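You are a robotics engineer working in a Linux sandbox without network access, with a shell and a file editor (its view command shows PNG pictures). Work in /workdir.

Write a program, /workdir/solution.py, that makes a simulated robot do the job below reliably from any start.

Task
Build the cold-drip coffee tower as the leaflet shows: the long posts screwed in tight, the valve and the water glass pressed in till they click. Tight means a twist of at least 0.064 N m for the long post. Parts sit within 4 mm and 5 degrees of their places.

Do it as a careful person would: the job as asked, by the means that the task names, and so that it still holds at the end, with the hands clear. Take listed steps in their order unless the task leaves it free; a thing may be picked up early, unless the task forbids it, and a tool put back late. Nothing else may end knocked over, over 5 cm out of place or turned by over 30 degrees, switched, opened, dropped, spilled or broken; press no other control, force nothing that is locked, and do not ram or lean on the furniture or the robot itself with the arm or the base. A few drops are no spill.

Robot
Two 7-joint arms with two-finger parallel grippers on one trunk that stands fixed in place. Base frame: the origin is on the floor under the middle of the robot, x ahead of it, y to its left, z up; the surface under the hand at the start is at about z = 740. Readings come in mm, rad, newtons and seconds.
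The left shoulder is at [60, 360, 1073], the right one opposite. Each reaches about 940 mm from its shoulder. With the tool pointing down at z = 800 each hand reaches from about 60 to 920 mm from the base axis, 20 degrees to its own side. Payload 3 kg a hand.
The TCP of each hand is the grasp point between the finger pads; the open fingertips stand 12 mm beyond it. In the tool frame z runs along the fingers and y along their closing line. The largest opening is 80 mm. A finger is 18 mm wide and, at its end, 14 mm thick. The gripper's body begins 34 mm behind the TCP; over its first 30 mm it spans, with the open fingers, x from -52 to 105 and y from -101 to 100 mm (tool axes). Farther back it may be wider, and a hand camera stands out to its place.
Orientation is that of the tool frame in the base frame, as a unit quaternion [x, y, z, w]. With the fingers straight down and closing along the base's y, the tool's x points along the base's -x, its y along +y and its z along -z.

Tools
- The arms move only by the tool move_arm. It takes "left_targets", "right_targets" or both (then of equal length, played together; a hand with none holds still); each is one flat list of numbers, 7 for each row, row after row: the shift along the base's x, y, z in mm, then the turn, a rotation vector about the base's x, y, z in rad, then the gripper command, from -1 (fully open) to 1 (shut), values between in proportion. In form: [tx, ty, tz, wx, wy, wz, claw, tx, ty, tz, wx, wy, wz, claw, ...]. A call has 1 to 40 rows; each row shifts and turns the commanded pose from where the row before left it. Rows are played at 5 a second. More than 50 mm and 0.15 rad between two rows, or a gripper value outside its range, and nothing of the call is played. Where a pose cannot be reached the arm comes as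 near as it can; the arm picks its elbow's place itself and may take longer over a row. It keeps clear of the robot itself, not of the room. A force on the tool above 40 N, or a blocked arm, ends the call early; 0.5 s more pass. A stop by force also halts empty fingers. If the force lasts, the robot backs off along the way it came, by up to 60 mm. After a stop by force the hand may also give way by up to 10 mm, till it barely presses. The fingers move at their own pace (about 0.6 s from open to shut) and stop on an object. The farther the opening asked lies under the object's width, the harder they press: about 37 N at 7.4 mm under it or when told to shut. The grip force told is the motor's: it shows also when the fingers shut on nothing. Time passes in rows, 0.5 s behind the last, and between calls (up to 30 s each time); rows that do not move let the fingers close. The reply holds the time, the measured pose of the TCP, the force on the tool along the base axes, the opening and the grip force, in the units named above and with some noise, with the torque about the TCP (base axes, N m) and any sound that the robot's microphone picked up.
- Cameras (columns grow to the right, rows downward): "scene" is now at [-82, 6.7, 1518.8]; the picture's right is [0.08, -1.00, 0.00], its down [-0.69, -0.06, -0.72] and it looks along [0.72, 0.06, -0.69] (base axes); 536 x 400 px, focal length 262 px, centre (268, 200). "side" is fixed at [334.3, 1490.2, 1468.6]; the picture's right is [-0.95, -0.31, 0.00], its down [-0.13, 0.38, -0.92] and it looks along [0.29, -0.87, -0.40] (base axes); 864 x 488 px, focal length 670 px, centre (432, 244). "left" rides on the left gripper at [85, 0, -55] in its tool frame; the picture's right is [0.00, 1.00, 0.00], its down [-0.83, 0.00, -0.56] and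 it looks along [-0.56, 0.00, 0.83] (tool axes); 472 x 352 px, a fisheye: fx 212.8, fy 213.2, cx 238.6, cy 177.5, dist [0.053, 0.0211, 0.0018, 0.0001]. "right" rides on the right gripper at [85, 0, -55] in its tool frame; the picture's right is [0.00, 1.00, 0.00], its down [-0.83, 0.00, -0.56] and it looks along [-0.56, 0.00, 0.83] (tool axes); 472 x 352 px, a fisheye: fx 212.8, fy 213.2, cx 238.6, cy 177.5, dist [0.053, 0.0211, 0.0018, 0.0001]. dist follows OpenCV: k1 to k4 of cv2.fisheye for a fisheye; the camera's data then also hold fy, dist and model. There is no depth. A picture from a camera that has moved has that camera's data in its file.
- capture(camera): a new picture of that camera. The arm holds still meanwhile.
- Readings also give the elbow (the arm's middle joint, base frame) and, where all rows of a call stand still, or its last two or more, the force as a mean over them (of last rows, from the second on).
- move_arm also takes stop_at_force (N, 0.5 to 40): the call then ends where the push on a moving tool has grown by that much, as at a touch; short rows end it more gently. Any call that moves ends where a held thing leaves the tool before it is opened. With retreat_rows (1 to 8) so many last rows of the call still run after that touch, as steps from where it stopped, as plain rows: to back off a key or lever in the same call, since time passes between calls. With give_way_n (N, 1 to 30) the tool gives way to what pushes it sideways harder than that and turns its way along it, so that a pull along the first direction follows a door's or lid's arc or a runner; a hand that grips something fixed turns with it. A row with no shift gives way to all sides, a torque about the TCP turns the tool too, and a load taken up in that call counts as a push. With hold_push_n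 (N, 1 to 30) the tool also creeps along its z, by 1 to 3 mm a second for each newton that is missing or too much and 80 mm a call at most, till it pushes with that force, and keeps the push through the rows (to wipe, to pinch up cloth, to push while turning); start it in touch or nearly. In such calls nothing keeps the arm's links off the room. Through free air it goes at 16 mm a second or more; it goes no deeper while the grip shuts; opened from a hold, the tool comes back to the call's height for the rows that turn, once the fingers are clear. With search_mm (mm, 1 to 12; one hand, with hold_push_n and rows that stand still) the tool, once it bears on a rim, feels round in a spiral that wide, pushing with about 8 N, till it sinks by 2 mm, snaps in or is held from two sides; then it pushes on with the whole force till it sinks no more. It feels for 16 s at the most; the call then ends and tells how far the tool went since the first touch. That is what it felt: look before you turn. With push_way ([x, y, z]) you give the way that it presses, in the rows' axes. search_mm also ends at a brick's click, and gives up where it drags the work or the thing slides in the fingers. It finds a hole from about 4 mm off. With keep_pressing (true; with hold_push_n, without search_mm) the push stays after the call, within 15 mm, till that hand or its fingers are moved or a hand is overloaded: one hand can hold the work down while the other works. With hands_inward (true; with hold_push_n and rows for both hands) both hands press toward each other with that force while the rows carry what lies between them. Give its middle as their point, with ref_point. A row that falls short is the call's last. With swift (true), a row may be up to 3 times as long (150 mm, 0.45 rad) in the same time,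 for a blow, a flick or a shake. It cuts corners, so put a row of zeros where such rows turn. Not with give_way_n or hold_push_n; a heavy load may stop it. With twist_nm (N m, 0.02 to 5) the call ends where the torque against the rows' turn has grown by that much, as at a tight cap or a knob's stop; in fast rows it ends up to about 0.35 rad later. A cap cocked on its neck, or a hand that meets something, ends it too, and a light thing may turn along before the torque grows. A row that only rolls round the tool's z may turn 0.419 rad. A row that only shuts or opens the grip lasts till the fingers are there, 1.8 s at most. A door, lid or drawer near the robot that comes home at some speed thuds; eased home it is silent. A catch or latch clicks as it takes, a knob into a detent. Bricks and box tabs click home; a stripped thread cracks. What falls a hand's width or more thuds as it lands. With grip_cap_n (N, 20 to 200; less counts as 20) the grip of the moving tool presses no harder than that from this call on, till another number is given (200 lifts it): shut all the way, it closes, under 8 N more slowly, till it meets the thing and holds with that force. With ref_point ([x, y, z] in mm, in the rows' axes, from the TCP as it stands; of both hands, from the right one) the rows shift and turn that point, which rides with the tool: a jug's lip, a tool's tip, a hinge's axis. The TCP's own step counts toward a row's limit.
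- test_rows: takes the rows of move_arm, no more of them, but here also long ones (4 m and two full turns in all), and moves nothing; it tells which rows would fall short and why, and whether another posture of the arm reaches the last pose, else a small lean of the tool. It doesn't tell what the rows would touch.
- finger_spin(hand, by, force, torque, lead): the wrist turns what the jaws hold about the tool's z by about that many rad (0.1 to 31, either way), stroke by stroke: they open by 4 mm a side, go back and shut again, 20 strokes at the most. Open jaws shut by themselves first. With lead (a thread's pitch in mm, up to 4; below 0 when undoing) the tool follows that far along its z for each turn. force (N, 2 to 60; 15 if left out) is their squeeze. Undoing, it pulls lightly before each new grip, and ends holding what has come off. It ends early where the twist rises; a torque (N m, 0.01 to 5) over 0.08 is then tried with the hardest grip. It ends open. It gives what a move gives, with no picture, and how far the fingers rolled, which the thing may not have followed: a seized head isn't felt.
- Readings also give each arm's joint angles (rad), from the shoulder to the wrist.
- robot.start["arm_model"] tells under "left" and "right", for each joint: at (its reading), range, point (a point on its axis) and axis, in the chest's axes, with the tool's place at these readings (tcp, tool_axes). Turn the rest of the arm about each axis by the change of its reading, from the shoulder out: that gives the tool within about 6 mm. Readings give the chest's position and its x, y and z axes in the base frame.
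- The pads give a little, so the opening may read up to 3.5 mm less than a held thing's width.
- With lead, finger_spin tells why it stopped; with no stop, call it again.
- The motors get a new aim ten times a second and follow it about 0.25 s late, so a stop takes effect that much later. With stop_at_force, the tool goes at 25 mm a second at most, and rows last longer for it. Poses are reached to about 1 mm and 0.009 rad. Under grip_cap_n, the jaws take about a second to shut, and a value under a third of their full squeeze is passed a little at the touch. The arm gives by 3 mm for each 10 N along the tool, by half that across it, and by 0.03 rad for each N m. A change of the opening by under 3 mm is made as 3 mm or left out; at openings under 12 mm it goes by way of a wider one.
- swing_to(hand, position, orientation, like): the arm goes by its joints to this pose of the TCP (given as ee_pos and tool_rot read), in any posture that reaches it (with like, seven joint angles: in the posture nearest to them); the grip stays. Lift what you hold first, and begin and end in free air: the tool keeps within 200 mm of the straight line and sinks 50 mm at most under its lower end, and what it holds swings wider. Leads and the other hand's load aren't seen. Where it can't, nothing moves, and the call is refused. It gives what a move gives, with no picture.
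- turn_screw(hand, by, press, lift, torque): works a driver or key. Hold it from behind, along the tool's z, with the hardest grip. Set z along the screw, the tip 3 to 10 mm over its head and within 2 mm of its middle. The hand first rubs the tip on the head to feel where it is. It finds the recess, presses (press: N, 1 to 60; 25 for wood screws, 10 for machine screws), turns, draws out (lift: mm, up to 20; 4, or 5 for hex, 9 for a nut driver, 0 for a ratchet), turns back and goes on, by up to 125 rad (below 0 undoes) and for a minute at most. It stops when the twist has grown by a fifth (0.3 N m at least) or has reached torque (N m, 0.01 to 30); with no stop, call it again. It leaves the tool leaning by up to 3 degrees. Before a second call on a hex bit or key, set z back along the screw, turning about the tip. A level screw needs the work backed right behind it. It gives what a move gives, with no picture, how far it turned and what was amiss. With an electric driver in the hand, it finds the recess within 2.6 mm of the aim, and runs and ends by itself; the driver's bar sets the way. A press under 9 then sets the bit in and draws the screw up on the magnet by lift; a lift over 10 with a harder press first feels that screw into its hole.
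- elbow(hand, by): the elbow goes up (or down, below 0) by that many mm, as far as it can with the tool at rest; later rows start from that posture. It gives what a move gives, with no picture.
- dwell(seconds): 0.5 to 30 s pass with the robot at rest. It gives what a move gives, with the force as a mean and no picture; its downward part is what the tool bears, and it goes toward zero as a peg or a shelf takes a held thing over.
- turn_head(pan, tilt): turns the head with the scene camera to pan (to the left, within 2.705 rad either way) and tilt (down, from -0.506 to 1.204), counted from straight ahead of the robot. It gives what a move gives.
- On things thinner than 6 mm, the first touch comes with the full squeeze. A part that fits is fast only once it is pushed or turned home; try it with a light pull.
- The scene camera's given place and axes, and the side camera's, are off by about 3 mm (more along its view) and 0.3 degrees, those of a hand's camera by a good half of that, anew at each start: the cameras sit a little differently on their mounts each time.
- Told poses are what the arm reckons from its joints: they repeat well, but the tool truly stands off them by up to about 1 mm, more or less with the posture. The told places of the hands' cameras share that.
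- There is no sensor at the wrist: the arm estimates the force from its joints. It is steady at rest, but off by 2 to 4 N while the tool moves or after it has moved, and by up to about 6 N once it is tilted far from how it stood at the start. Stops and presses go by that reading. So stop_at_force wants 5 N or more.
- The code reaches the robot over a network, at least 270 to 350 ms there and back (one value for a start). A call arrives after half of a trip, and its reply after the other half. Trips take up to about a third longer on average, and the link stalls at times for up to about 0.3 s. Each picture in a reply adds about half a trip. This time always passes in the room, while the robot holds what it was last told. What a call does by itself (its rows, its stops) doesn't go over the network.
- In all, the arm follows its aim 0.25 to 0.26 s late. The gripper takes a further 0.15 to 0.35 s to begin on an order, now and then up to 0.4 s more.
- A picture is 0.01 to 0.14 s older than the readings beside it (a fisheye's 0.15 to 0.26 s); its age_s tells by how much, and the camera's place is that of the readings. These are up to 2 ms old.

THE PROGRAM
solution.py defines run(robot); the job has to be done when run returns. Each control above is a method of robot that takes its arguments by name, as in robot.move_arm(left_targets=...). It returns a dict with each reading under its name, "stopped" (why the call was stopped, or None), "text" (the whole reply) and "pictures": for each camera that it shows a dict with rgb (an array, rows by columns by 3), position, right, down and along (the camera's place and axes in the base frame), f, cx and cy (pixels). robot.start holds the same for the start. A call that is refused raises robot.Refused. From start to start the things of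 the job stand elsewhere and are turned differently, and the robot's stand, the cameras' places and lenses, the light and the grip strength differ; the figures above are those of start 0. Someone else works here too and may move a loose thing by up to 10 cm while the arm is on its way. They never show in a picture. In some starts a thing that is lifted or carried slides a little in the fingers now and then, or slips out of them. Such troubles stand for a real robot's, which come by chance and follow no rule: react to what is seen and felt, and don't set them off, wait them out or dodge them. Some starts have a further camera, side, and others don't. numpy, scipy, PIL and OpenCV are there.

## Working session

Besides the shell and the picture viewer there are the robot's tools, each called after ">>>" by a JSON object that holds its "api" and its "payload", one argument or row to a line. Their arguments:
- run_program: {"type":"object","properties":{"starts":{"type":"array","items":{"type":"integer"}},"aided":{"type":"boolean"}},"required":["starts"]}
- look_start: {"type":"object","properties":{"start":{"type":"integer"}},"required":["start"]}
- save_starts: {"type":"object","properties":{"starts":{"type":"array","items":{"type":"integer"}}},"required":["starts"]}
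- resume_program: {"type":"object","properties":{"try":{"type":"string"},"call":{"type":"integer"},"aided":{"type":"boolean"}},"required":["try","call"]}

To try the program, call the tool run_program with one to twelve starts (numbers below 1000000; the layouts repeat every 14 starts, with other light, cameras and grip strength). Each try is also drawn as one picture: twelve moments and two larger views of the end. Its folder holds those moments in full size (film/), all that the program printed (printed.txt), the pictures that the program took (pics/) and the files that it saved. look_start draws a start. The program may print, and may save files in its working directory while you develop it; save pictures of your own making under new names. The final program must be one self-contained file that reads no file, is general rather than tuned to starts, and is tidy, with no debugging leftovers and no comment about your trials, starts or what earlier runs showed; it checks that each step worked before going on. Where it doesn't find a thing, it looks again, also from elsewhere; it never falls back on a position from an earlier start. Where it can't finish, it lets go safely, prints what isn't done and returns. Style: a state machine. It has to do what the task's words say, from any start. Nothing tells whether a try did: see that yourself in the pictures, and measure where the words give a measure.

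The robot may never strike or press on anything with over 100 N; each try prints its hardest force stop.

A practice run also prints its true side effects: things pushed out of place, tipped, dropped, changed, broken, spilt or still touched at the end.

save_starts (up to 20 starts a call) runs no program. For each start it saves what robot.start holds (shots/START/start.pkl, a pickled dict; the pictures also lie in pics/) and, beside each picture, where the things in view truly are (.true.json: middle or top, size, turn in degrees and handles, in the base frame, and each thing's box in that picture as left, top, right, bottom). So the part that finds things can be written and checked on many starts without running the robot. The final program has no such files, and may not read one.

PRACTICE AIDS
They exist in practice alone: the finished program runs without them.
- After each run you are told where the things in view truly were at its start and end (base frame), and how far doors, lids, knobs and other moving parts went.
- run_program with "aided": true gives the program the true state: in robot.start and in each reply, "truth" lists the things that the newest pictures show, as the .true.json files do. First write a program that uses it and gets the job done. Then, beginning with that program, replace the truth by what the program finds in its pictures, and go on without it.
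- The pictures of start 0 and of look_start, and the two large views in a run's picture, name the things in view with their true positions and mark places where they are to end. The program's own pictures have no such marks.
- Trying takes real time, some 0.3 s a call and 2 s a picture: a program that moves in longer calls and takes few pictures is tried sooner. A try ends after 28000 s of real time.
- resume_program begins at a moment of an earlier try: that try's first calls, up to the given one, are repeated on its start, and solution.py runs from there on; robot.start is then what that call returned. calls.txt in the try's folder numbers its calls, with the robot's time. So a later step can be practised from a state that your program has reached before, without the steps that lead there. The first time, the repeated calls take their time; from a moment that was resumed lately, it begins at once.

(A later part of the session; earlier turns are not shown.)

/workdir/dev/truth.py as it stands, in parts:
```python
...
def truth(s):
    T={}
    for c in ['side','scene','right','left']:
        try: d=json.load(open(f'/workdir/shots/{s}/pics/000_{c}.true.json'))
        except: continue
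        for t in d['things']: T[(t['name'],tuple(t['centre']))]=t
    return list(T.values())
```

```bash
cd /workdir; cat src/s4_world.py src/s5_arm.py
```

```text
# ------------------------------------------------------------------------------------------------- world

PARTS = {'base': BASE, 'flask': FLASK, 'long post 1': LONG_POST, 'long post 2': LONG_POST, 'long post 3': LONG_POST,
         'cup shelf': CUP_SHELF, 'grounds cup': CUP, 'drip screen': SCREEN, 'short post 1': SHORT_POST,
         'short post 2': SHORT_POST, 'short post 3': SHORT_POST, 'top shelf': TOP_SHELF, 'valve': VALVE,
         'water glass': WATER_GLASS, 'lid': LID}
DISCS = ['base', 'cup shelf', 'top shelf']
GLASSWARE = ['flask', 'grounds cup', 'water glass']
TELLTALES = {BASE: [WALNUT], CUP_SHELF: [WALNUT], TOP_SHELF: [WALNUT], LID: [WALNUT], FLASK: [GLASS],
             CUP: [GLASS, GROUNDS], WATER_GLASS: [GLASS], SCREEN: [STEEL], VALVE: [BLACK], LONG_POST: [BRASS],
             SHORT_POST: [BRASS]}
FLAT = (6, 6, 0.01, 1e-4, 1e-4, 0.1)
SURE = 0.4


def level(T, height):
    return frame((T[0, 3], T[1, 3], height), axes(Z, T[:3, 0]))


def clash(a, b):
    """Whether two things claim much the same room."""
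    if norm(a.middle - b.middle) > a.model.radius + b.model.radius:
        return False
    a, b = sorted((a, b), key=lambda thing: thing.model.radius)
    gaps = b.distance(place(a.T, a.model.surface(6)))
    alike = a.model.radius > 0.6 * b.model.radius and norm(a.middle - b.middle) < 0.55 * a.model.radius
    return alike or np.mean(gaps < -2) > 0.1 or gaps.min() < -8


class World:
    """Where things are, as far as it is known."""

    def __init__(self):
        self.things, self.table = {}, None

    def __getitem__(self, name):
        return self.things[name]

    def put(self, thing):
        self.things[thing.name] = thing

    def others(self, *names):
        return [thing for name, thing in self.things.items() if name not in names]

    def find(self, names, views, plausible=lambda thing: True):
        """Searches the table for parts that may be taken for each other. Gives the names of those not found."""
        for name in names:
            self.things.pop(name, None)
        points = grid(span(480, 1050, 8), span(-650, 750, 8), TABLE_Z + np.array([8, 20, 32, 46, 60]))
        known, size, spots = self.others(), PARTS[names[0]].radius, {}
        for material in {material for name in names for material in TELLTALES[PARTS[name]]}:
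            spots[material] = peaks(points, share_of(material, points, views, known, 61 if size > 75 else 5), 10, 1.3 * size)
        options = {name: [(None, 0)] for name in names}
        for batch in (slice(len(names) + 1), slice(len(names) + 1, None)):
            for name in names:
                for spot in (spot for material in TELLTALES[PARTS[name]] for spot in spots[material][batch]):
                    thing, sureness = best_pose(Thing(name, PARTS[name]), *guesses(PARTS[name], spot), views, known)
                    if sureness > SURE and plausible(thing) and not any(clash(thing, other) for other in known):
                        options[name].append((thing, sureness))
            for choice in sorted(product(*options.values()), key=lambda choice: -sum(sureness for _, sureness in choice)):
                things = [thing for thing, _ in choice if thing]
                if not any(clash(a, b) for a, b in combinations(things, 2)):
                    break
            if min(sureness for _, sureness in choice) > SURE + 0.12:
                break
        for thing in things:
            self.put(thing)
        self.debug = getattr(self, 'debug', []) + [[[(round(float(q), 2), t.name, t.middle.round().astype(int).tolist()) for t, q in sorted(o[1:], key=lambda c: -c[1])[:3]]] for o in options.values()]  # DEBUG
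        return [name for name in names if name not in self.things]

    def refit(self, name, views, spread=LOOSE):
        """Fits a known thing anew. Gives it at its new pose, and how sure that is."""
        others = self.others(name)
        near, covers = best_views(self[name].middle, views, others, 6)
        if not near:
            return self[name], 0
        thing, found = fit(self[name], near, others, spread)
        return thing, quality(thing, found, near, covers) if name in PARTS else found

    def find_fixtures(self, views):
        """Places the boards under their shelves, calibrates the cameras by them, and finds table and leaflet."""
        self.put(self['base'].at(level(self['base'].T, TABLE_Z)))
        for name, model, shelf in (('post board', POST_BOARD, 'cup shelf'), ('glass board', GLASS_BOARD, 'top shelf')):
            seat = frame(SHELF_SEATS[PARTS[shelf]])
            self.put(self[shelf].at(level(self[shelf].T, TABLE_Z + seat[2, 3])))
            near, covers = best_views(self[shelf].middle, views, self.others(), 6)
            starts = frame(self[shelf].T[:3, 3], turn(Z, np.radians([0, 90, 180, 270]))) @ inv(seat)
            pose, _ = max((slide(model, T, (12, 12, 0.25), near, self.others()) for T in starts), key=lambda r: r[1])
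            self.put(Thing(name, model, pose))
            self.put(self.refit(name, views, FLAT)[0])
            for kind, seats in POST_SEATS.items() if model is POST_BOARD else ():
                for post_name, at in zip([n for n in PARTS if PARTS[n] is kind], seats):
                    self.put(Thing(post_name, kind, self[name].T @ frame(at)))
        flat = DISCS + ['post board', 'glass board']
        for eye in {view.eye for view in views}:
            calibrate([view for view in views if view.eye is eye], [self[name] for name in flat], self.others())
        for name in flat:
            self.put(self.refit(name, views, FLAT)[0])
        x, y, _ = self['base'].middle
        table, _ = slide(TABLE, frame((x - 170, y, TABLE_Z)), (60, 80, 0.03), views, self.others())
        starts = frame(table[:3, 3] + grid([430], [-300, 0, 300], [0]), table[:3, :3] @ LEAFLET_LEAN)
        leaflet, _ = max((slide(LEAFLET, T, (60, 90, 0.12), views, self.others()) for T in starts), key=lambda r: r[1])
        self.table = Thing('table', TABLE, table)
        self.put(Thing('leaflet', LEAFLET, leaflet))

    def understand(self, views):
        """Finds everything in views of the whole table. Gives the names of the parts that are missing."""
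        self.things = {}
        if self.find(DISCS, views, lambda disc: abs(disc.T[2, 3] - TABLE_Z - SHELF_SEATS.get(disc.model, 0 * Z)[2]) < 8):
            return [name for name in PARTS if name not in self.things]
        self.find_fixtures(views)
        astray = []
        for name in (name for name in PARTS if 'post' in name):
            thing, sureness = self.refit(name, views, (3, 3, 0.5, 0.03, 0.03, 0.01))
            self.put(thing)
            if sureness < SURE:
                astray.append(name)
        groups = [GLASSWARE, ['valve'], ['drip screen'], ['lid']] + [[name] for name in astray]
        return [name for group in groups for name in self.find(group, views)]


# --------------------------------------------------------------------------------------------------- arms

def angle_about(axis, u, v):
    """The turn about an axis that takes u towards v."""
    return np.arctan2(np.cross(u, v) @ axis, (u * v).sum(-1) - (u @ axis) * (v @ axis))


def two_turns(a, b, u, v, sign):
    """The angles about a and b that take u to v; nan where there are none."""
    c, n = a @ b, np.cross(a, b)
    x, y = (c * (u @ b) - v @ a) / (c * c - 1), (c * (v @ a) - u @ b) / (c * c - 1)
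    rest = ((u * u).sum(-1) - x * x - y * y - 2 * x * y * c) / (n @ n)
    between = x[:, None] * a + y[:, None] * b + (sign * np.sqrt(np.where(rest < 0, np.nan, rest)))[:, None] * n
    return angle_about(a, between, v), angle_about(b, u, between)


class Arm:
    """Kinematics of one arm: a ball shoulder, an elbow, a two-axis wrist and the tool's roll."""

    def __init__(self, model, chest):
        self.at, (self.low, self.high) = np.array(model['at']), np.array(model['range']).T
        self.point, self.axis = place(chest, model['point']), unit(model['axis']) @ chest[:3, :3].T
        self.tool = chest @ frame(model['tcp'], spin(rotvec(np.array(model['tool_axes']).T)))
        self.shoulder, self.elbow, self.wrist = self.point[[0, 3, 4]]
        self.rolls = span(self.low[6] + 0.1, self.high[6] - 0.1, 0.15)

    def forward(self, q):
        """The tool's pose, the elbow and the wrist for joint angles (..., 7)."""
        change, R, shift, points = np.asarray(q) - self.at, np.eye(3), np.zeros(3), []
        for i in range(7):
            points.append(mul(R, self.point[i]) + shift)
            R = R @ turn(self.axis[i], change[..., i])
            shift = points[-1] - mul(R, self.point[i])
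        return frame(shift, R) @ self.tool, points[3], points[4]

    def inverse(self, T):
        """All postures for the tool poses (n, 4, 4): the index of the pose and the joint angles of each."""
        axis, T = self.axis, T @ inv(self.tool)
        R6 = T[:, None, :3, :3] @ turn(axis[6], self.at[6] - self.rolls)
        reach = self.shoulder - place(T, self.point[6:]) - mul(R6, self.wrist - self.point[6])
        fore, upper = self.wrist - self.elbow, self.shoulder - self.elbow
        cos = (fore @ fore + upper @ upper - (reach ** 2).sum(-1)) / (2 * norm(fore) * norm(upper))
        pose, roll = (np.repeat(index, 2) for index in np.nonzero(np.abs(cos) < 1))
        R6, bend, sign = R6[pose, roll], angle_about(axis[3], fore, upper), np.resize([1, -1], len(pose))
        d4 = bend - np.sign(bend) * np.arccos(cos[pose, roll])
        R4 = turn(axis[3], d4)
        d5, d6 = two_turns(axis[4], axis[5], mul(R6.swapaxes(1, 2), reach[pose, roll]), upper @ R4 - fore, sign)
        keep = np.repeat(np.flatnonzero(np.isfinite(d5)), 2)
        R3 = (R6 @ (R4 @ turn(axis[4], d5) @ turn(axis[5], d6)).swapaxes(1, 2))[keep]
        d1, d2 = two_turns(axis[0], axis[1], np.tile(axis[2], (len(keep), 1)), R3 @ axis[2], np.resize([1, -1], len(keep)))
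        d3 = angle_about(axis[2], axis[1], mul((turn(axis[0], d1) @ turn(axis[1], d2)).swapaxes(1, 2), R3 @ axis[1]))
        q = np.c_[d1, d2, d3, d4[keep], d5[keep], d6[keep], self.rolls[roll[keep]] - self.at[6]] + self.at
        middle = (self.low + self.high) / 2
        q = (q - middle + np.pi) % (2 * np.pi) - np.pi + middle
        within = ((q > self.low + 0.08) & (q < self.high - 0.08)).all(1)
        return pose[keep][within], q[within]

    def strain(self, q):
        """How awkward postures are: near the joints' ends, stretched out, or with the elbow swung aside."""
        room = np.minimum(q - self.low, self.high - q)
        return (6 * (np.maximum(0.5 - room, 0) ** 2).sum(-1) + 8 * np.maximum(1.0 - q[..., 3], 0) ** 2
                + q ** 2 @ [0.1, 0, 0.3, 0, 0.1, 0, 0] + np.maximum(np.abs(q[..., 1]) - 1.2, 0) * 3)

    def postures(self, T, like=None):
        """The easiest posture for each tool pose and its cost, which is infinite for poses out of reach."""
        pose, q = self.inverse(T)
        cost = self.strain(q) + (0 if like is None else np.abs(q - like).sum(1))
        order = np.argsort(-cost)
        best, costs = np.tile(self.at, (len(T), 1)), np.full(len(T), np.inf)
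        best[pose[order]], costs[pose[order]] = q[order], cost[order]
        return best, costs

    def balls(self, q):
        """Balls round the wrist and the forearm, for joint angles (n, 7)."""
        T, elbow, wrist = self.forward(q)
        side = 55 * unit(np.cross(T[:, :3, 2], wrist - T[:, :3, 3]))
        centres = [wrist + side, wrist - side] + [wrist + share * (elbow - wrist) for share in span(0, 1, 0.2)]
        return np.concatenate([np.stack(centres, 1), np.full((len(q), len(centres), 1), 70)], -1)


def packed(block, radius, margin):
    """Balls (centre, radius) that fill a block, and points along the two long edges of its far face."""
    low, high = block.low, block.high
    inner = grid(*[span(a + radius, max(b - radius, a + radius), 1.3 * radius) for a, b in zip(low, high)])
    edge = grid([low[0], high[0]], span(low[1], high[1], max(1.3 * radius, 15)), [high[2]])
    return np.r_[np.c_[inner, np.full(len(inner), radius + margin)], np.c_[edge, np.full(len(edge), margin)]]


@cache
def hand_balls(gap):
    """Balls round the hand, in the tool's frame. Those of the bulky parts include a margin."""
    sizes = [(21, 4), (16, 4)] + [(4.5, 0)] * 2 + [(4.5, 0.5)] * 2 + [(9, 1)] * 2
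    camera = [(95, 0, -65, 28), (72, 0, -80, 20), (45, 0, -88, 20)]
    flange = [(0, 0, z, 54) for z in (-150, -190, -225)]
    flange += [(60 * math.cos(a), 60 * math.sin(a), -135, 32) for a in np.arange(8) * np.pi / 4]
    return np.concatenate([packed(block, *size) for block, size in zip(hand_blocks(gap), sizes)] + [camera, flange])


def part_balls(model, T=np.eye(4)):
    points = place(T, model.surface(max(model.radius / 6, 7)))
    return np.c_[points, np.zeros(len(points))]


def carried(T, balls):
    """Balls (n, 4) given in the frames T (..., 4, 4), as (..., n, 4)."""
    centres = place(T, balls[:, :3])
    return np.concatenate([centres, np.broadcast_to(balls[:, 3:], centres.shape[:-1] + (1,))], -1)


def clearance(balls, things, most=30):
    """The least distance of each set of balls (..., n, 4) from the table and these things, up to `most`."""
    flat = balls.reshape(-1, 4)
    lowest = flat[:, 2] - flat[:, 3]
    gaps = np.minimum(lowest - TABLE_Z, most)
    for thing in things:
        near = np.flatnonzero(lowest < thing.top + most)
        near = near[norm(flat[near, :3] - thing.middle, axis=1) < thing.model.radius + flat[near, 3] + most]
        if len(near):
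            gaps[near] = np.minimum(gaps[near], thing.distance(flat[near, :3]) - flat[near, 3])
    return gaps.reshape(balls.shape[:-1]).min(-1)


def joint_line(a, b, step):
    return a + span(0, 1, step / max(np.abs(b - a) @ [1, 1, 0.6, 0.6, 0.4, 0.4, 0.2], 1e-6))[:, None] * (b - a)


def find_way(arm, start, goal, balls, things, toll):
    """Postures that lead from one posture to another clear of the things, or None. Detours go up and towards the
    shoulder; `toll` gives an extra cost for tool poses on the way."""
    def room(q):
        return np.minimum(clearance(carried(arm.forward(q)[0], balls), things), clearance(arm.balls(q), things))

    def detours(q):
        T = arm.forward(q)[0]
        inward = unit((arm.shoulder - T[:3, 3]) * [1, 1, 0])
        shifts = grid([0, 40, 90, 150, 230, 320], [0, 50, 120, 200, 300])[1:] @ [Z, inward]
        found, cost = arm.postures(frame(T[:3, 3] + shifts, T[:3, :3]), q)
        found = found[cost < np.inf]
        return np.r_[[q], found[room(found) > 25]] if len(found) else q[None]

    def length(a, b):
        path = arm.forward(a[..., None, :] + span(0, 1, 0.2)[:, None] * (b - a)[..., None, :])[0]
        steps = norm(np.diff(path[..., :3, 3], axis=-2), axis=-1)
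        return (steps * (1 + toll(path[..., 1:, :, :]))).sum(-1) + 30 * np.abs(b - a).sum(-1)

    @cache
    def free(a, b):
        q = joint_line(ends[a], ends[b], 0.02)
        along = span(0, 1, 1 / max(len(q) - 1, 1)) * np.abs(ends[b] - ends[a]).max()
        gaps = room(q)
        return (gaps > np.minimum(20, np.minimum(gaps[0] + 40 * along, gaps[-1] + 40 * along[::-1]) - 2)).all()

    outs, ins = detours(start), detours(goal)
    ends = np.r_[outs, ins]
    cost = length(start, outs)[:, None] + length(outs[:, None], ins[None]) + length(ins, goal)
    for a, b in zip(*np.unravel_index(np.argsort(cost, axis=None), cost.shape)):
        b += len(outs)
        if free(0, a) and free(b, len(outs)) and free(a, b):
            return ends[[0, a, b, len(outs)]]
    return None
```

```bash
cd /workdir; cat src/s6_plan.py src/s7_hand.py; cat dev/x1.py dev/harness.py
```

```text
# ----------------------------------------------------------------------------------------------- planning

DOWN = np.diag([-1.0, 1, -1])
PAD = np.array([[-9, -5], [9, 12]])
# Where a part may be held: a stretch of its axis, its width there, and how far off the axis the grip's middle is.
BANDS = {BASE: [(11, 18, 51.2, 54.4)], CUP_SHELF: [(0, 11, 51.3, 50.1)], TOP_SHELF: [(11, 24, 38, 0)],
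         FLASK: [(59, 72, 39.6, 0), (4, 44, 58, 0)], CUP: [(50, 66, 50, 0), (21, 46, 50, 0)],
         SCREEN: [(19, 34, 13, 0)], VALVE: [(40, 56, 29.6, 0), (16, 40, 16.6, 0)], WATER_GLASS: [(33, 79, 58, 0)],
         LID: [(14, 29, 16, 0), (6, 12, 58.8, 0)], LONG_POST: [(40, 122, 14.4, 0)], SHORT_POST: [(20, 74, 14.4, 0)]}
# The slants (degrees) at which a part rests on a flat top.
RESTS = {CUP: [80], VALVE: [75], WATER_GLASS: [90], LONG_POST: [90], SHORT_POST: [90], FLASK: [0, 90]}
PLAY = 8


class Grips(NamedTuple):
    """Ways to hold a part: tool poses in its frame, the widths held and their costs."""
    T: np.ndarray
    width: np.ndarray
    cost: np.ndarray

    def only(self, chosen):
        return Grips(*(field[chosen] for field in self))


class Hold(NamedTuple):
    """A hand at a part: the tool's pose, the part's pose and the width held."""
    cost: float
    hand: object = None
    tool: np.ndarray = None
    part: np.ndarray = None
    width: float = 0.0


def symmetries(model):
    count = 3 if len(model.pieces) > 1 else 24
    return frame(R=turn(Z, np.arange(count) * 2 * np.pi / count))


@cache
def grips_of(model):
    found = []
    for low, high, width, aside in BANDS[model]:
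        around = span(0, 2 * np.pi / 3, 0.27)[:-1] if len(model.pieces) > 1 else [0]
        slants = np.radians([0] if aside else np.arange(-180, 180, 15))
        heights = span(low + 2, high + 3, max(3, (high - low) / 8))
        height, slant, shallow, side, spin_z = grid(heights, slants, [0, 4, 7], sorted({-aside, aside}), around).T
        T = frame(np.c_[shallow * np.sign(slant), side, height], turn(Y, slant) @ DOWN) @ frame(-PAD[:, 1].mean() * Z)
        axis = place(inv(T), grid([-1.5, 1.5], [0], np.arange(low + 0.25, high, 0.5)))[..., ::2]
        touch = ((axis > PAD[0]) & (axis < PAD[1])).all(-1).reshape(len(T), 2, -1).sum(-1).min(-1) / 2
        good = (touch > min(7.5, high - low - 2.5)) & ((shallow == 0) | (np.abs(np.sin(slant)) > 0.4))
        for gap, back, least in [(width + 1, 0, -0.6)] + [(width + PLAY, back, 1.5) for back in range(0, 61, 10)]:
            balls = carried(backed(T[good], back), hand_balls(round(gap, 1)))
            good[good] = (model.distance(balls[..., :3]) - balls[..., 3]).min(1) > least
        lever = np.abs((height - model.middle[2]) * np.sin(slant))
        cost = np.maximum(15 - touch, 0) / 6 + shallow / 10 + lever / 100
        found.append(Grips(frame(R=turn(Z, spin_z)) @ T, np.full(len(T), width), cost).only(good))
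    return Grips(*map(np.concatenate, zip(*found)))


def raised(T, height):
    return frame(height * Z) @ T


def backed(T, distance):
    return T @ frame(-distance * Z)


def rate_holds(hands, thing, grips, things):
    """For each hand and grip: the cost of that hold on the thing where it is, and the best of the poses
    that leave the thing looking the same."""
    parts = thing.T @ symmetries(thing.model)
    T = parts[:, None] @ grips.T
    slant = angle_between(T[..., :3, 2], -Z)
    cost = np.where(slant < (1.85 if thing.top > TABLE_Z + 150 else 1.25), 1.1 * slant ** 2, np.inf)
    things = [other for other in things if norm(other.middle - thing.middle) < other.model.radius + 400]
    for width, (back, up, weight) in product(np.unique(grips.width), [(0, 0, 3), (20, 0, 1), (50, 0, 1), (80, 0, 1), (0, 30, 1)]):
        live = (cost < np.inf) & (grips.width == width)
        room = clearance(carried(raised(backed(T[live], back), up), hand_balls(round(width + PLAY, 1))), things, 7)
        cost[live] += np.where(room > 0.7, weight * (1 - room / 7) ** 2, np.inf)
    live, costs = cost < np.inf, np.tile(cost, (len(hands), 1, 1))
    for hand, own in zip(hands, costs):
        q, strain = hand.arm.postures(T[live])
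        near = strain < np.inf
        for pose in (backed(T[live][near], 70), raised(T[live][near], 40)):
            strain[near] += 0.3 * hand.arm.postures(pose)[1]
        near = strain < np.inf
        strain[near] += np.where(clearance(hand.arm.balls(q[near]), things) > 0, 0, np.inf)
        own[live] += strain
    return costs.min(1), parts[costs.argmin(1)]


def best_hold(hands, grips, cost, parts):
    """The cheapest of the holds that `rate_holds` has rated."""
    if not cost.size or cost.min() == np.inf:
        return Hold(np.inf)
    hand, grip = np.unravel_index(cost.argmin(), cost.shape)
    return Hold(cost.min(), hands[hand], parts[hand, grip] @ grips.T[grip], parts[hand, grip], grips.width[grip])


def resting_places(world, thing, things, hands):
    """The thing laid down in various ways on a few free spots of the table and the boards."""
    radius, spots = thing.model.radius, []
    rim = grid([0, 0.5, 1], span(0, 2 * np.pi, 0.4))
    disc = np.c_[rim[:, :1] * (radius + 6) * np.c_[np.cos(rim[:, 1]), np.sin(rim[:, 1])], np.tile([11, 0], (len(rim), 1))]
    air = np.r_[disc * [0, 0, 0, 0] + [0, 0, 90, 45], disc / (radius + 6) * 80 * [1, 1, 0, 0] + [0, 0, 75, 10]]
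    for floor, edge in ((world.table, 35), (world['post board'], 5), (world['glass board'], 5)):
        top = floor.model.pieces[0][0]
        inner = [span(low + radius + edge, high - radius - edge, 15) for low, high in zip(top.low[:2], top.high[:2])]
        points = place(floor.T, grid(*inner, top.high[2:]))
        reach = np.min([norm((points - hand.arm.shoulder)[:, :2], axis=1) for hand in hands], 0)
        points, reach = points[reach < 760], reach[reach < 760]
        free = clearance(carried(frame(points), disc), things) > 8
        openness = clearance(carried(frame(points[free]), air), things, 40)
        score = openness / 10 - np.maximum(reach[free] - 620, 0) / 60 - norm(points[free] - thing.middle, axis=1) / 200
        spots.append(np.c_[points[free], score])
    spots, places = np.concatenate(spots), []
    for spot in peaks(spots[:, :3], spots[:, 3] + 100, 4, 100) if len(spots) else []:
        for slant in np.radians(RESTS.get(thing.model, [0])):
            for R in turn(Z, np.arange(8 if slant else 1) * np.pi / 4) @ turn(Y, slant):
                middle = spot + Z * foot(thing.model, R[None, :, 2])
                places.append(thing.at(frame(middle - R @ thing.model.middle, R)))
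    return places


def plan(world, hands, thing, seat, now, later=None, direct=True):
    """How to pick the thing up and where to put it: in its seat, or down somewhere on the way there.
    `now` are the things round about, and `later` those that will be when it goes into its seat."""
    later = now if later is None else later
    grips = grips_of(thing.model)
    start, parts = rate_holds(hands, thing, grips, now)
    end = rate_holds(hands, seat, grips, later)[0] + grips.cost
    best, target = best_hold(hands, grips, start + end + (0 if direct else np.inf), parts), seat
    if best.cost > 7 and start.min() < np.inf and end.min() < np.inf:
        first, second = (start < np.inf).any(0), (end < np.inf).any(0)
        ever = list({id(other): other for other in now + later}.values())
        for stop in resting_places(world, thing, ever, hands):
            again = (rate_holds(hands, stop, grips.only(second), later)[0] + end[:, second]).min()
            if 3 + again + start.min() < best.cost:
                down = rate_holds(hands, stop, grips.only(first), now)[0] + grips.cost[first]
                hold = best_hold(hands, grips.only(first), 3 + again + start[:, first] + down, parts[:, first])
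                if hold.cost < best.cost:
                    best, target = hold, stop
    return best, target


def plan_setting(hand, target, things):
    """The best hold with which the hand can set its load down as the target lies."""
    grips = Grips(inv(hand.load.T)[None], np.array([round(hand.gap) + 1.0]), np.zeros(1))
    return best_hold([hand], grips, *rate_holds([hand], target, grips, things))


# -------------------------------------------------------------------------------------------------- hands

class Trouble(Exception):
    """A step didn't go as planned."""


def line(a, b, step=45.0):
    """Poses on the straight way from a to b, a row apart."""
    shift, twisting = b[:3, 3] - a[:3, 3], rotvec(b[:3, :3] @ a[:3, :3].T)
    shares = span(0, 1, 1 / max(norm(shift) / step, norm(twisting) / min(0.14, step / 60), 1))[1:, None]
    return frame(a[:3, 3] + shares * shift, spin(shares * twisting) @ a[:3, :3])


class Hand:
    """One arm with its gripper and camera. `load` is the held part, posed in the tool's frame."""

    def __init__(self, robot, side):
        start = robot.start
        self.robot, self.side, self.eye, self.claw, self.load = robot, side, None, -1.0, None
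        self.arm = Arm(start['arm_model'][side], frame(start['chest position'], np.array(start['chest axes']).T))
        self.outward = np.sign(self.arm.shoulder[1])
        self.read(start)

    def read(self, reply):
        self.T = frame(reply[f'{self.side}_ee_pos'], Rotation.from_quat(reply[f'{self.side}_tool_rot']).as_matrix())
        self.q, self.gap = np.array(reply[f'{self.side}_joint angles']), reply[f'{self.side}_finger_gap']
        self.force = np.array(reply.get(f'{self.side}_mean force', reply[f'{self.side}_contact_force']))
        self.text = reply['text']

    def call(self, control, **arguments):
        """Gives why the control stopped early, if it did."""
        try:
            reply = getattr(self.robot, control)(**arguments)
        except self.robot.Refused as refusal:
            raise Trouble(f'{control} was refused: {refusal}') from None
        self.read(reply)
        return reply['stopped']

    def look(self):
        picture = self.robot.capture(camera=self.side)['pictures'][self.side]
        self.eye = self.eye or Eye(picture)
        view = View(picture, self.eye, self.gap)
        self.T = view.tool
        return view

    def play(self, poses, rest=1, **options):
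        """Leads the tool through these poses, a row each, and rests for some rows. Gives why it stopped early."""
        path = np.concatenate([[self.T], poses] + [poses[-1:]] * rest)
        turns = rotvec(path[1:, :3, :3] @ path[:-1, :3, :3].swapaxes(1, 2))
        rows = np.c_[np.diff(path[:, :3, 3], axis=0), turns, np.full(len(turns), self.claw)].round(5)
        for first in range(0, len(rows), 40):
            stopped = self.call('move_arm', **{f'{self.side}_targets': rows[first:first + 40].ravel().tolist()}, **options)
            if stopped:
                return stopped
        return None

    def move(self, T, step=45.0, **options):
        return self.play(line(self.T, T, step), **options)

    def off(self, T, point=(0, 0, 0)):
        """How far the tool is from a pose: at a point that rides with it, and in its turn."""
        return norm(place(T, [point]) - place(self.T, [point])), norm(rotvec(T[:3, :3] @ self.T[:3, :3].T))

    def settle(self, T, point=(0, 0, 0), within=0.3):
        """Corrects the tool's pose till a point that rides with it is close to where it should be."""
        for _ in range(4):
            distance, angle = self.off(T, point)
            if distance < within and angle < 0.01:
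                break
            self.move(T, 10, rest=2)

    def set_gap(self, gap):
        """Sets the fingers' opening for the rows to come."""
        self.claw = float(np.clip(1 - 2 * gap / FULL_GAP, -1, 1))

    def grip(self, gap):
        self.set_gap(gap)
        self.play(self.T[None], rest=0)
        self.play(self.T[None], rest=0)

    def balls(self):
        own = hand_balls(round(max(self.gap, FULL_GAP * (1 - self.claw) / 2)))
        return own if self.load is None else np.r_[own, part_balls(self.load.model, self.load.T)]

    def travel(self, T, things, toll=lambda T: 0, like=None):
        """Goes to a pose on a way that is clear of these things."""
        for attempt in range(3):
            goal, cost = self.arm.postures(T[None], like)
            way = find_way(self.arm, self.q, goal[0], self.balls(), things, toll) if cost[0] < np.inf else None
            if way is None:
                raise Trouble(f'the {self.side} hand finds no way')
            path = self.arm.forward(np.concatenate([joint_line(a, b, 0.005) for a, b in zip(way, way[1:])]))[0]
            rows = np.cumsum(np.maximum(norm(np.diff(path[:, :3, 3], axis=0), axis=1) / 42,
                                        norm(rotvec(path[1:, :3, :3] @ path[:-1, :3, :3].swapaxes(1, 2)), axis=1) / 0.125))
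            path = np.r_[path[1:][np.searchsorted(rows, span(0, rows[-1], 1)[1:-1])], [T]] if len(rows) else T[None]
            if attempt < 2:
                stopped = self.play(path)
            else:
                stopped = self.swing(T, goal[0])
            distance, angle = self.off(T)
            if self.load and self.gap < 2:
                raise Trouble(f'the {self.load.name} has slipped out')
            if distance < 5 and angle < 0.04:
                return
        raise Trouble(f'the {self.side} hand was stopped on its way: {stopped}')

    def swing(self, T, q):
        return self.call('swing_to', hand=self.side, position=T[:3, 3].tolist(), like=q.tolist(),
                         orientation=Rotation.from_matrix(T[:3, :3]).as_quat().tolist())

    def scan(self, point, things):
        """Takes pictures all round from above a point, or from as near to there as the hand can get."""
        inward = unit((self.arm.shoulder - point) * [1, 1, 0])
        shifts = grid([0, 50, 100, 150, 200], [0, 50, 100, 150, 200, 260]) @ [Z, inward]
        stations = frame(point * [1, 1, 0] + (TABLE_Z + 220) * Z + shifts[np.argsort(norm(shifts, axis=1))], DOWN)
        rolls = span(self.arm.low[6] + 0.5, self.arm.high[6] - 0.5, 0.4)
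        for q, cost in zip(*self.arm.postures(stations)):
            q = np.c_[np.tile(q[:6], (len(rolls), 1)), rolls[::1 if self.q[6] < rolls.mean() else -1]]
            poses = self.arm.forward(q)[0]
            if cost < 1 and min(clearance(carried(poses, self.balls()), things).min(), clearance(self.arm.balls(q), things)[0]) > 22:
                self.travel(poses[0], things, like=q[0])
                views = [self.look()]
                for k in range(1, len(poses) - 3, 4):
                    self.play(self.T @ inv(poses[k - 1]) @ poses[k:k + 4])
                    views.append(self.look())
                return views
        return []

    def park(self, things):
        home = frame(self.arm.shoulder + [380, 190 * self.outward, -50], DOWN)
        if norm(self.T[:3, 3] - home[:3, 3]) > 20:
            self.travel(home, things)


DOWN = np.diag([-1.0, 1, -1])
def run(robot):
    robot = Recorder(robot)
    hands = [Hand(robot, s) for s in ('right', 'left')]
    unknown = [Thing('unknown', Model(Block((0, -800, 0), (800, 800, 160))), frame((480, 0, TABLE_Z)))]
    for hand in hands:
        for y in (120, 380):
            V = hand.scan(np.array([700., y * hand.outward, 0]), unknown)
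        hand.park(unknown)


# ---- dev harness (never part of the final file)
import pickle as _pk, time as _tm, traceback as _tb
np.set_printoptions(suppress=True, precision=2, linewidth=200)
class Recorder:
    def __init__(s, robot):
        s._r, s.start, s.Refused, s.f, s.n, s.time, s.truth = robot, robot.start, robot.Refused, open('log.pkl', 'wb'), 0, 0, {}
        s.keep('start', {}, robot.start)
    def keep(s, name, k, r):
        _pk.dump((name, k, r), s.f); s.f.flush()
        if isinstance(r, dict):
            s.time = r.get('time', s.time); s.last = r
            if r.get('truth'): s.truth = r['truth']
    def __getattr__(s, name):
        def f(**k):
            try: r = getattr(s._r, name)(**k)
            except s.Refused as e:
                s.keep(name, k, str(e)); raise
            s.n += 1; s.keep(name, k, r)
            if r.get('stopped'): print('   [%d %.0fs] %s: %s' % (s.n, s.time, name, r['stopped'][:150]))
            for key in r:
                if 'sound' in key or 'hear' in key: print('   [%d] %s: %s' % (s.n, key, r[key]))
            return r
        return f
```

```bash
cd /workdir; cat dev/lab.py dev/render.py dev/t3.py dev/t4.py dev/par.sh; cat dev/data.py
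```

```text
"""offline helpers: exec the src modules into one namespace"""
import glob,pickle,sys,time,os
sys.path.insert(0,'/workdir/dev')
for f in sorted(glob.glob('/workdir/src/s*.py')):
    exec(compile(open(f).read(),f,'exec'),globals())
from mont import montage
from truth import truth
np.set_printoptions(suppress=True,precision=2,linewidth=170)
def L(r): return pickle.load(open('/workdir/runs/%s/pics.pkl'%r,'rb'))
MODELS={'tower base':BASE,'cup shelf':CUP_SHELF,'top shelf':TOP_SHELF,'long post':LONG_POST,'short post':SHORT_POST,'coffee flask':FLASK,'grounds cup':CUP,'drip screen':SCREEN,'drip valve':VALVE,'water glass':WATER_GLASS,'walnut lid':LID}
def LOG(r):
    if isinstance(r,tuple): r=sorted(glob.glob('/workdir/runs/%03d_start%d'%r))[-1].split('/')[-1]
    out=[]
    with open('/workdir/runs/%s/log.pkl'%r,'rb') as f:
        while True:
            try: out.append(pickle.load(f))
            except EOFError: return out
def log_views(log):
    eyes={}; V=[]; gap={'left':80,'right':80}
    for n,(name,k,r) in enumerate(log):
        if not isinstance(r,dict): continue
        for h in gap: gap[h]=r.get(h+'_finger_gap',gap[h])
        if name=='capture' and k['camera'] in gap:
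            h=k['camera']; p=r['pictures'][h]; eyes[h]=eyes.get(h) or Eye(p)
            v=View(p,eyes[h],gap[h]); v.hand=h; v.truth=r.get('truth'); v.n=n; V.append(v)
    return V,eyes
from lab import *
def material_at(thing,P):
    Pl=(P-thing.T[:3,3])@thing.T[:3,:3]
    r=[s.probe(Pl-at) for s,at in thing.model.pieces]
    d=np.array([x[0] for x in r]); m=np.array([x[1] for x in r])
    d=np.abs(d); 
    for k,(s,at) in enumerate(thing.model.pieces):
        if k and isinstance(s,Round) and s.a[:,1].max()==0: d[k]-=0.7
    return m[d.argmin(0),np.arange(len(P))]
def labels(view,things):
    depth=view.eye.hand_depth(view.gap).copy(); lab=np.where(depth<FAR,-2,-1); who=np.full(len(lab),-1)
    T=view.T
    for k,t in enumerate(things):
        i,d,_=view.trace(t); near=d<depth[i]; i,d=i[near],d[near]
        depth[i]=d; who[i]=k; lab[i]=material_at(t,T[:3,3]+view.eye.rays[i]@T[:3,:3].T*(d[:,None]-0.6))
    return lab.reshape(view.eye.shape),who.reshape(view.eye.shape),depth.reshape(view.eye.shape)
def overlay(view,things,zoom=2,others=None,gain=1.25,box=None):
    im=cv2.resize(np.clip(view.rgb*gain,0,255).astype(np.uint8),None,fx=zoom,fy=zoom,interpolation=cv2.INTER_CUBIC)
    for t in things:
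        if t.T is None: continue
        cover=view.cover([o for o in (others if others is not None else things) if o.name!=t.name and o.T is not None and o.model not in (TABLE,)])
        eye=(inv(t.T)@view.T)[:3,3]
        P=place(t.T,t.model.edges(eye,max(1.5,3*norm(eye-t.model.middle)/213))[0]); uv,d=view.project(P)
        ok=cover[0][view.pixel(uv,2)]>d-4
        for u,v in ((uv[ok]+.5)*zoom-.5): cv2.circle(im,(int(round(u)),int(round(v))),0 if zoom<3 else 1,(0,255,255),-1)
    return im
def crop(view,thing,things,size=300,zoom=4):
    uv,d=view.project(thing.middle); r=max(18,int(thing.model.radius/d*213*1.35))
    zoom=max(1,round(size/(2*r)))
    im=overlay(view,[thing],zoom,things); im=np.pad(im,((2000,2000),(2000,2000),(0,0)))
    u,v=np.clip((uv*zoom).astype(int),-1000,1000+472*zoom-1500 if False else 472*zoom+500)+2000; r*=zoom
    return cv2.resize(im[v-r:v+r,u-r:u+r],(size,size),interpolation=cv2.INTER_AREA)
def views_of(P,gap=80):
    eyes={}; V=[]
    for p in P:
        if p['cam'] not in('left','right'): continue
        e=eyes.setdefault(p['cam'],None) or Eye(p); eyes[p['cam']]=e
        v=View(p,e,p.get('gap',p['read'].get(p['cam']+'_finger_gap',gap))); v.hand=p['cam']; v.truth=p.get('truth'); v.tag=p.get('tag'); V.append(v)
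    return V,eyes
def from_truth(t,az=0.0):
    m=MODELS[t['name']]; tilt=np.radians(t['tilt'])
    if t['tilt']==0: R=turn(Z,np.radians(t['yaw']+{'top shelf':150}.get(t['name'],90)))
    else: R=turn(Z,az)@turn(Y,tilt)
    return Thing(t['name']+str(t['centre'][:2]) if 'post' in t['name'] else t['name'],m,frame(np.array(t['centre'])-R@m.middle,R))
def fixtures(things):
    T={t.name:t for t in things}; out=[]
    for n,m,k in (('cup shelf',POST_BOARD,0),('top shelf',GLASS_BOARD,-60)):
        s=T[n]; R=s.T[:3,:3]@turn(Z,np.radians(k)); out.append(Thing(n+' board',m,frame(s.T[:3,3]-R@SHELF_SEATS[s.model],R)))
    return out

TN={'base':'tower base','flask':'coffee flask','valve':'drip valve','lid':'walnut lid'}
def compare(w,tt,quiet=False):
    out=[]
    for n,m in PARTS.items():
        if n not in w.things: out.append(n+' MISSING'); continue
        x=w[n]; c=[t for t in tt if t['name']==TN.get(n,n.rstrip(' 123'))]
        if not c: continue
        t=min(c,key=lambda t:norm(x.middle-t['centre'])); e=x.middle-t['centre']; dt=np.degrees(angle_between(x.axis,Z))-t['tilt']
        if norm(e)>quiet or abs(dt)>max(3,quiet): out.append('%s %s %+.0f'%(n,np.round(e,1),dt))
    return out
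def survey(s):
    """16-view survey of layout s"""
    log=LOG((12 if s==0 else 14 if s==13 else 13,14+s)); V,eyes=log_views(log)
    for e in eyes.values(): balance([v for v in V if v.eye is e])
    return V,eyes,log[0][2]
class FakeRobot:
    def __init__(s,start): s.start=start
def saved_world(s):
    P,E=pickle.load(open('/workdir/v/world%d.pkl'%s,'rb')); w=World(); M=dict(PARTS,**{'post board':POST_BOARD,'glass board':GLASS_BOARD,'leaflet':LEAFLET})
    for n,T in P.items():
        if n=='table': w.table=Thing(n,TABLE,T)
        else: w.put(Thing(n,M[n],T))
    r=FakeRobot(pickle.load(open('/workdir/shots/%d/start.pkl'%s,'rb')))
    return w,[Hand(r,h) for h in('left','right')]
def describe(h):
    if h.cost==np.inf: return 'NONE'
    G=inv(h.part)@h.tool
    return '%s c%.1f tilt%.0f phi%.0f h%.0f'%(h.hand.side[0],h.cost,np.degrees(angle_between(h.tool[:3,2],-Z)),np.degrees(np.arctan2(G[2,0],-G[2,2])),(G@[0,0,3.5,1])[2])
from render import *
for s in map(int,sys.argv[1:]):
    V,eyes,_=survey(s); t0=time.time()
    w=World(); miss=w.understand(V)
    print(s,'%.0fs'%(time.time()-t0),miss,' '.join('%.2f/%.2f'%(g[0][0][0],max([0]+[o[0] for o in g[0] if norm(np.array(o[2])-g[0][0][2])>25])) for g in w.debug if g[0]))
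    bad=compare(w,truth(s),3); print('    ','; '.join(bad))
    for g in w.debug:
        for o in g:
            if o and any(b.startswith(o[0][1]) for b in bad): print('        ',o)
    pickle.dump(({n:t.T for n,t in list(w.things.items())+[('table',w.table)]},{h:(e.fix,e.table_colour) for h,e in eyes.items()}),open('/workdir/v/world%d.pkl'%s,'wb'))
from render import *
for s in map(int,sys.argv[1:]):
    w,hands=saved_world(s); t0=time.time(); out=[]
    sh=hands[0].arm.shoulder; b=w['base']; far=max(norm((b.T@SEATS['long post %d'%k])[:2,3]-sh[:2]) for k in(1,2,3))
    w.put(b.at(frame(unit((sh-b.middle)*[1,1,0])*max(far-780,0))@b.T)); out.append('far %d'%far)
    for n,S in SEATS.items():
        seat=w[n].at(w['base'].T@S); h,t=plan(w,hands,w[n],seat,w.others(n))
        if not('post' in n and h.cost<4): out.append('%s: %s%s'%(n.split()[-1],describe(h),'' if t is seat else ' VIA %s'%t.middle[:2].round().astype(int)))
        w.put(seat)
    print(s,'%.0fs'%(time.time()-t0),' | '.join(out))
#!/bin/bash
# par.sh script "args1" "args2"
cd /workdir/dev; export OMP_NUM_THREADS=1 OPENBLAS_NUM_THREADS=1
(python3 $1 $2 > ../v/o1 2>&1 & python3 $1 $3 > ../v/o2 2>&1; wait); cat ../v/o1 ../v/o2 | sed 's/  */ /g'
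"""ground-truth scenes for training: (views, things) with calibrated cameras"""
from render import *
LOOSEM=(FLASK,CUP,WATER_GLASS,SCREEN,VALVE,LID)
def truth_things(s,V,az=None):
    tt=[t for t in truth(s) if t['name'] in MODELS]
    th=[from_truth(t) for t in tt if MODELS[t['name']] not in LOOSEM]; th+=fixtures(th)
    loose=[t for t in tt if MODELS[t['name']] in LOOSEM]
    if az is None:
        for e in {v.eye for v in V}: calibrate([v for v in V if v.eye is e],[t for t in th if t.model.radius>75],th)
        az={}
        for t in loose:
            m=MODELS[t['name']]; c=np.array(t['centre'],float); near,covers=best_views(c,V,th,8)
            tilts=[t['tilt']] if t['tilt'] else [0,180]
            G=np.radians(grid(tilts,np.arange(0,360,3))); ups=np.c_[np.sin(G[:,0])*np.cos(G[:,1]),np.sin(G[:,0])*np.sin(G[:,1]),np.cos(G[:,0])]
            extra=np.array([180-t['tilt']]); G2=np.radians(grid(extra,np.arange(0,360,3))); ups=np.r_[ups,np.c_[np.sin(G2[:,0])*np.cos(G2[:,1]),np.sin(G2[:,0])*np.sin(G2[:,1]),np.cos(G2[:,0])]]
            sc=rate(m,np.tile(c,(len(ups),1)),ups,near,covers); res=[]
            for k in range(4):
                u=ups[sc.argmax()]; sc[ups@u>.85]=-9
                x,f=fit(Thing(t['name'],m,frame(c-u*m.middle[2],axes(u))),near,th,(.5,.5,.5,.1,.1,.1)); res.append((quality(x,f,near,covers),x.axis))
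            q,u=max(res,key=lambda r:r[0]); tl=np.degrees(angle_between(u,Z)); tl=t['tilt'] if abs(tl-t['tilt'])<abs(180-tl-t['tilt']) or t['tilt']>60 else 180-t['tilt']
            az[t['name']]=(tl,heading(u),q)
    for t in loose:
        tl,a,_=az[t['name']]; R=turn(Z,a)@turn(Y,np.radians(tl)); m=MODELS[t['name']]
        th.append(Thing(t['name'],m,frame(np.array(t['centre'])-R@m.middle,R)))
    return th,az
def scene(s):
    V,eyes,st=survey(s); d=pickle.load(open('/workdir/v/gt%d.pkl'%s,'rb'))
    for h,e in eyes.items(): e.fix=d['fix'][h]; e.hands.clear()
    return V,truth_things(s,V,d['az'])[0]
if __name__=='__main__':
    for s in map(int,sys.argv[1:]):
        V,eyes,_=survey(s); th,az=truth_things(s,V)
        print(s,[(n.split()[1],int(a[0]),int(np.degrees(a[1])),round(float(a[2]),2)) for n,a in az.items()])
        pickle.dump({'az':az,'fix':{h:e.fix for h,e in eyes.items()}},open('/workdir/v/gt%d.pkl'%s,'wb'))
```

View /workdir/start0/pics/000_scene.png

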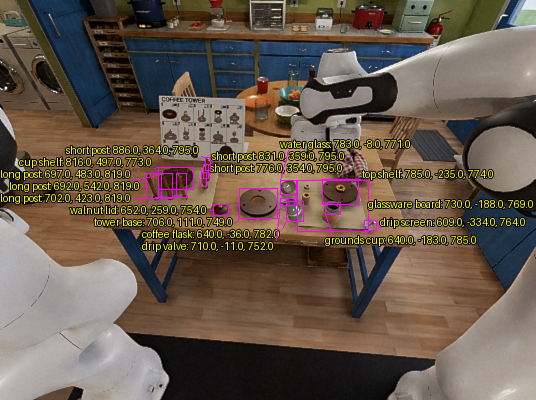

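```bash
cd /workdir; cat dev/truth.py dev/mont.py; python3 - <<'E'
import sys; sys.path.insert(0,'dev')
from truth import truth
for t in truth(0): print(t)
E
ls -la v/world*.pkl | head -20
```

```text
import json
def truth(s):
    T={}
    for c in ['side','scene','right','left']:
        try: d=json.load(open(f'/workdir/shots/{s}/pics/000_{c}.true.json'))
        except: continue
        for t in d['things']: T[(t['name'],tuple(t['centre']))]=t
    return list(T.values())
import sys,pickle,numpy as np
from PIL import Image, ImageDraw
def montage(ims,cols,out,labels=None):
    w=max(i.shape[1] for i in ims);h=max(i.shape[0] for i in ims)
    W=Image.new('RGB',(w*cols,h*((len(ims)+cols-1)//cols)))
    d=ImageDraw.Draw(W)
    for k,i in enumerate(ims):
        W.paste(Image.fromarray(i),((k%cols)*w,(k//cols)*h))
        if labels: d.text(((k%cols)*w+3,(k//cols)*h+3),str(labels[k]),fill=(255,255,0))
    W.save(out)
{'name': 'tower base', 'centre': [706.0, 111.0, 749.0], 'size': [160.0, 160.0, 18.0], 'yaw': -90.0, 'tilt': 0, 'foot_top_z': [740.0, 758.0], 'box': [30, 237, 78, 276]}
{'name': 'cup shelf', 'centre': [816.0, 497.0, 773.0], 'size': [151.0, 152.0, 22.0], 'yaw': -85.0, 'tilt': 0, 'foot_top_z': [762.0, 784.0], 'box': [141, 281, 191, 308]}
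{'name': 'top shelf', 'centre': [785.0, -235.0, 774.0], 'size': [151.0, 152.0, 24.0], 'yaw': -90.0, 'tilt': 0, 'foot_top_z': [762.0, 786.0], 'box': [-11, 245, 23, 274]}
{'name': 'short post', 'centre': [776.0, 354.0, 795.0], 'size': [15.0, 15.0, 88.0], 'yaw': -85.0, 'tilt': 0, 'foot_top_z': [751.0, 839.0]}
{'name': 'short post', 'centre': [831.0, 359.0, 795.0], 'size': [15.0, 15.0, 88.0], 'yaw': -85.0, 'tilt': 0, 'foot_top_z': [751.0, 839.0], 'box': [122, 292, 132, 307]}
{'name': 'short post', 'centre': [886.0, 364.0, 795.0], 'size': [15.0, 15.0, 88.0], 'yaw': -85.0, 'tilt': 0, 'foot_top_z': [751.0, 839.0], 'box': [125, 298, 140, 316]}
{'name': 'coffee flask', 'centre': [640.0, -36.0, 782.0], 'size': [58.0, 58.0, 72.0], 'yaw': 27.0, 'tilt': 18, 'foot_top_z': [736.0, 829.0], 'box': [-3, 230, 25, 264]}
{'name': 'grounds cup', 'centre': [640.0, -183.0, 785.0], 'size': [59.0, 59.0, 66.0], 'yaw': -90.0, 'tilt': 0, 'foot_top_z': [752.0, 818.0], 'box': [-25, 237, -8, 254]}
{'name': 'drip screen', 'centre': [609.0, -334.0, 764.0], 'size': [41.0, 41.0, 34.0], 'yaw': 106.0, 'tilt': 27, 'foot_top_z': [737.0, 790.0]}
{'name': 'walnut lid', 'centre': [652.0, 259.0, 754.0], 'size': [59.0, 59.0, 29.0], 'yaw': 118.0, 'tilt': 0, 'foot_top_z': [740.0, 769.0], 'box': [70, 244, 89, 262]}
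{'name': 'long post', 'centre': [692.0, 542.0, 819.0], 'size': [15.0, 15.0, 136.0], 'yaw': -85.0, 'tilt': 0, 'foot_top_z': [751.0, 887.0], 'box': [154, 273, 178, 321]}
{'name': 'long post', 'centre': [697.0, 483.0, 819.0], 'size': [15.0, 15.0, 136.0], 'yaw': -85.0, 'tilt': 0, 'foot_top_z': [751.0, 887.0], 'box': [131, 273, 159, 319]}
{'name': 'long post', 'centre': [702.0, 423.0, 819.0], 'size': [15.0, 15.0, 136.0], 'yaw': -85.0, 'tilt': 0, 'foot_top_z': [751.0, 887.0], 'box': [119, 293, 129, 304]}
{'name': 'drip valve', 'centre': [710.0, -11.0, 752.0], 'size': [30.0, 30.0, 56.0], 'yaw': 164.0, 'tilt': 75, 'foot_top_z': [724.0, 779.0], 'box': [21, 248, 36, 261]}
{'name': 'water glass', 'centre': [783.0, -8.0, 771.0], 'size': [58.0, 58.0, 79.0], 'yaw': 104.0, 'tilt': 43, 'foot_top_z': [719.0, 824.0], 'box': [24, 258, 53, 287]}
{'name': 'glassware board', 'centre': [730.0, -188.0, 769.0], 'size': [270.0, 280.0, 58.0], 'yaw': -90.0, 'tilt': 0, 'foot_top_z': [740.0, 798.0], 'box': [-27, 219, 48, 276]}
-rw-r--r-- 1 agent agent 3842 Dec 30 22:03 v/world0.pkl
-rw-r--r-- 1 agent agent 3842 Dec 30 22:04 v/world1.pkl
-rw-r--r-- 1 agent agent 3842 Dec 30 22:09 v/world10.pkl
-rw-r--r-- 1 agent agent 3842 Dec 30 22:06 v/world11.pkl
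-rw-r--r-- 1 agent agent 3842 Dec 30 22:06 v/world12.pkl
-rw-r--r-- 1 agent agent 3842 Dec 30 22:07 v/world13.pkl
-rw-r--r-- 1 agent agent 3842 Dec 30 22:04 v/world2.pkl
-rw-r--r-- 1 agent agent 3842 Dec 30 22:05 v/world3.pkl
-rw-r--r-- 1 agent agent 3842 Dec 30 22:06 v/world4.pkl
-rw-r--r-- 1 agent agent 3842 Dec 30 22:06 v/world5.pkl
-rw-r--r-- 1 agent agent 3842 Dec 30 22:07 v/world6.pkl
-rw-r--r-- 1 agent agent 3842 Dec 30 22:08 v/world7.pkl
-rw-r--r-- 1 agent agent 3842 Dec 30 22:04 v/world8.pkl
-rw-r--r-- 1 agent agent 3842 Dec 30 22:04 v/world9.pkl
```

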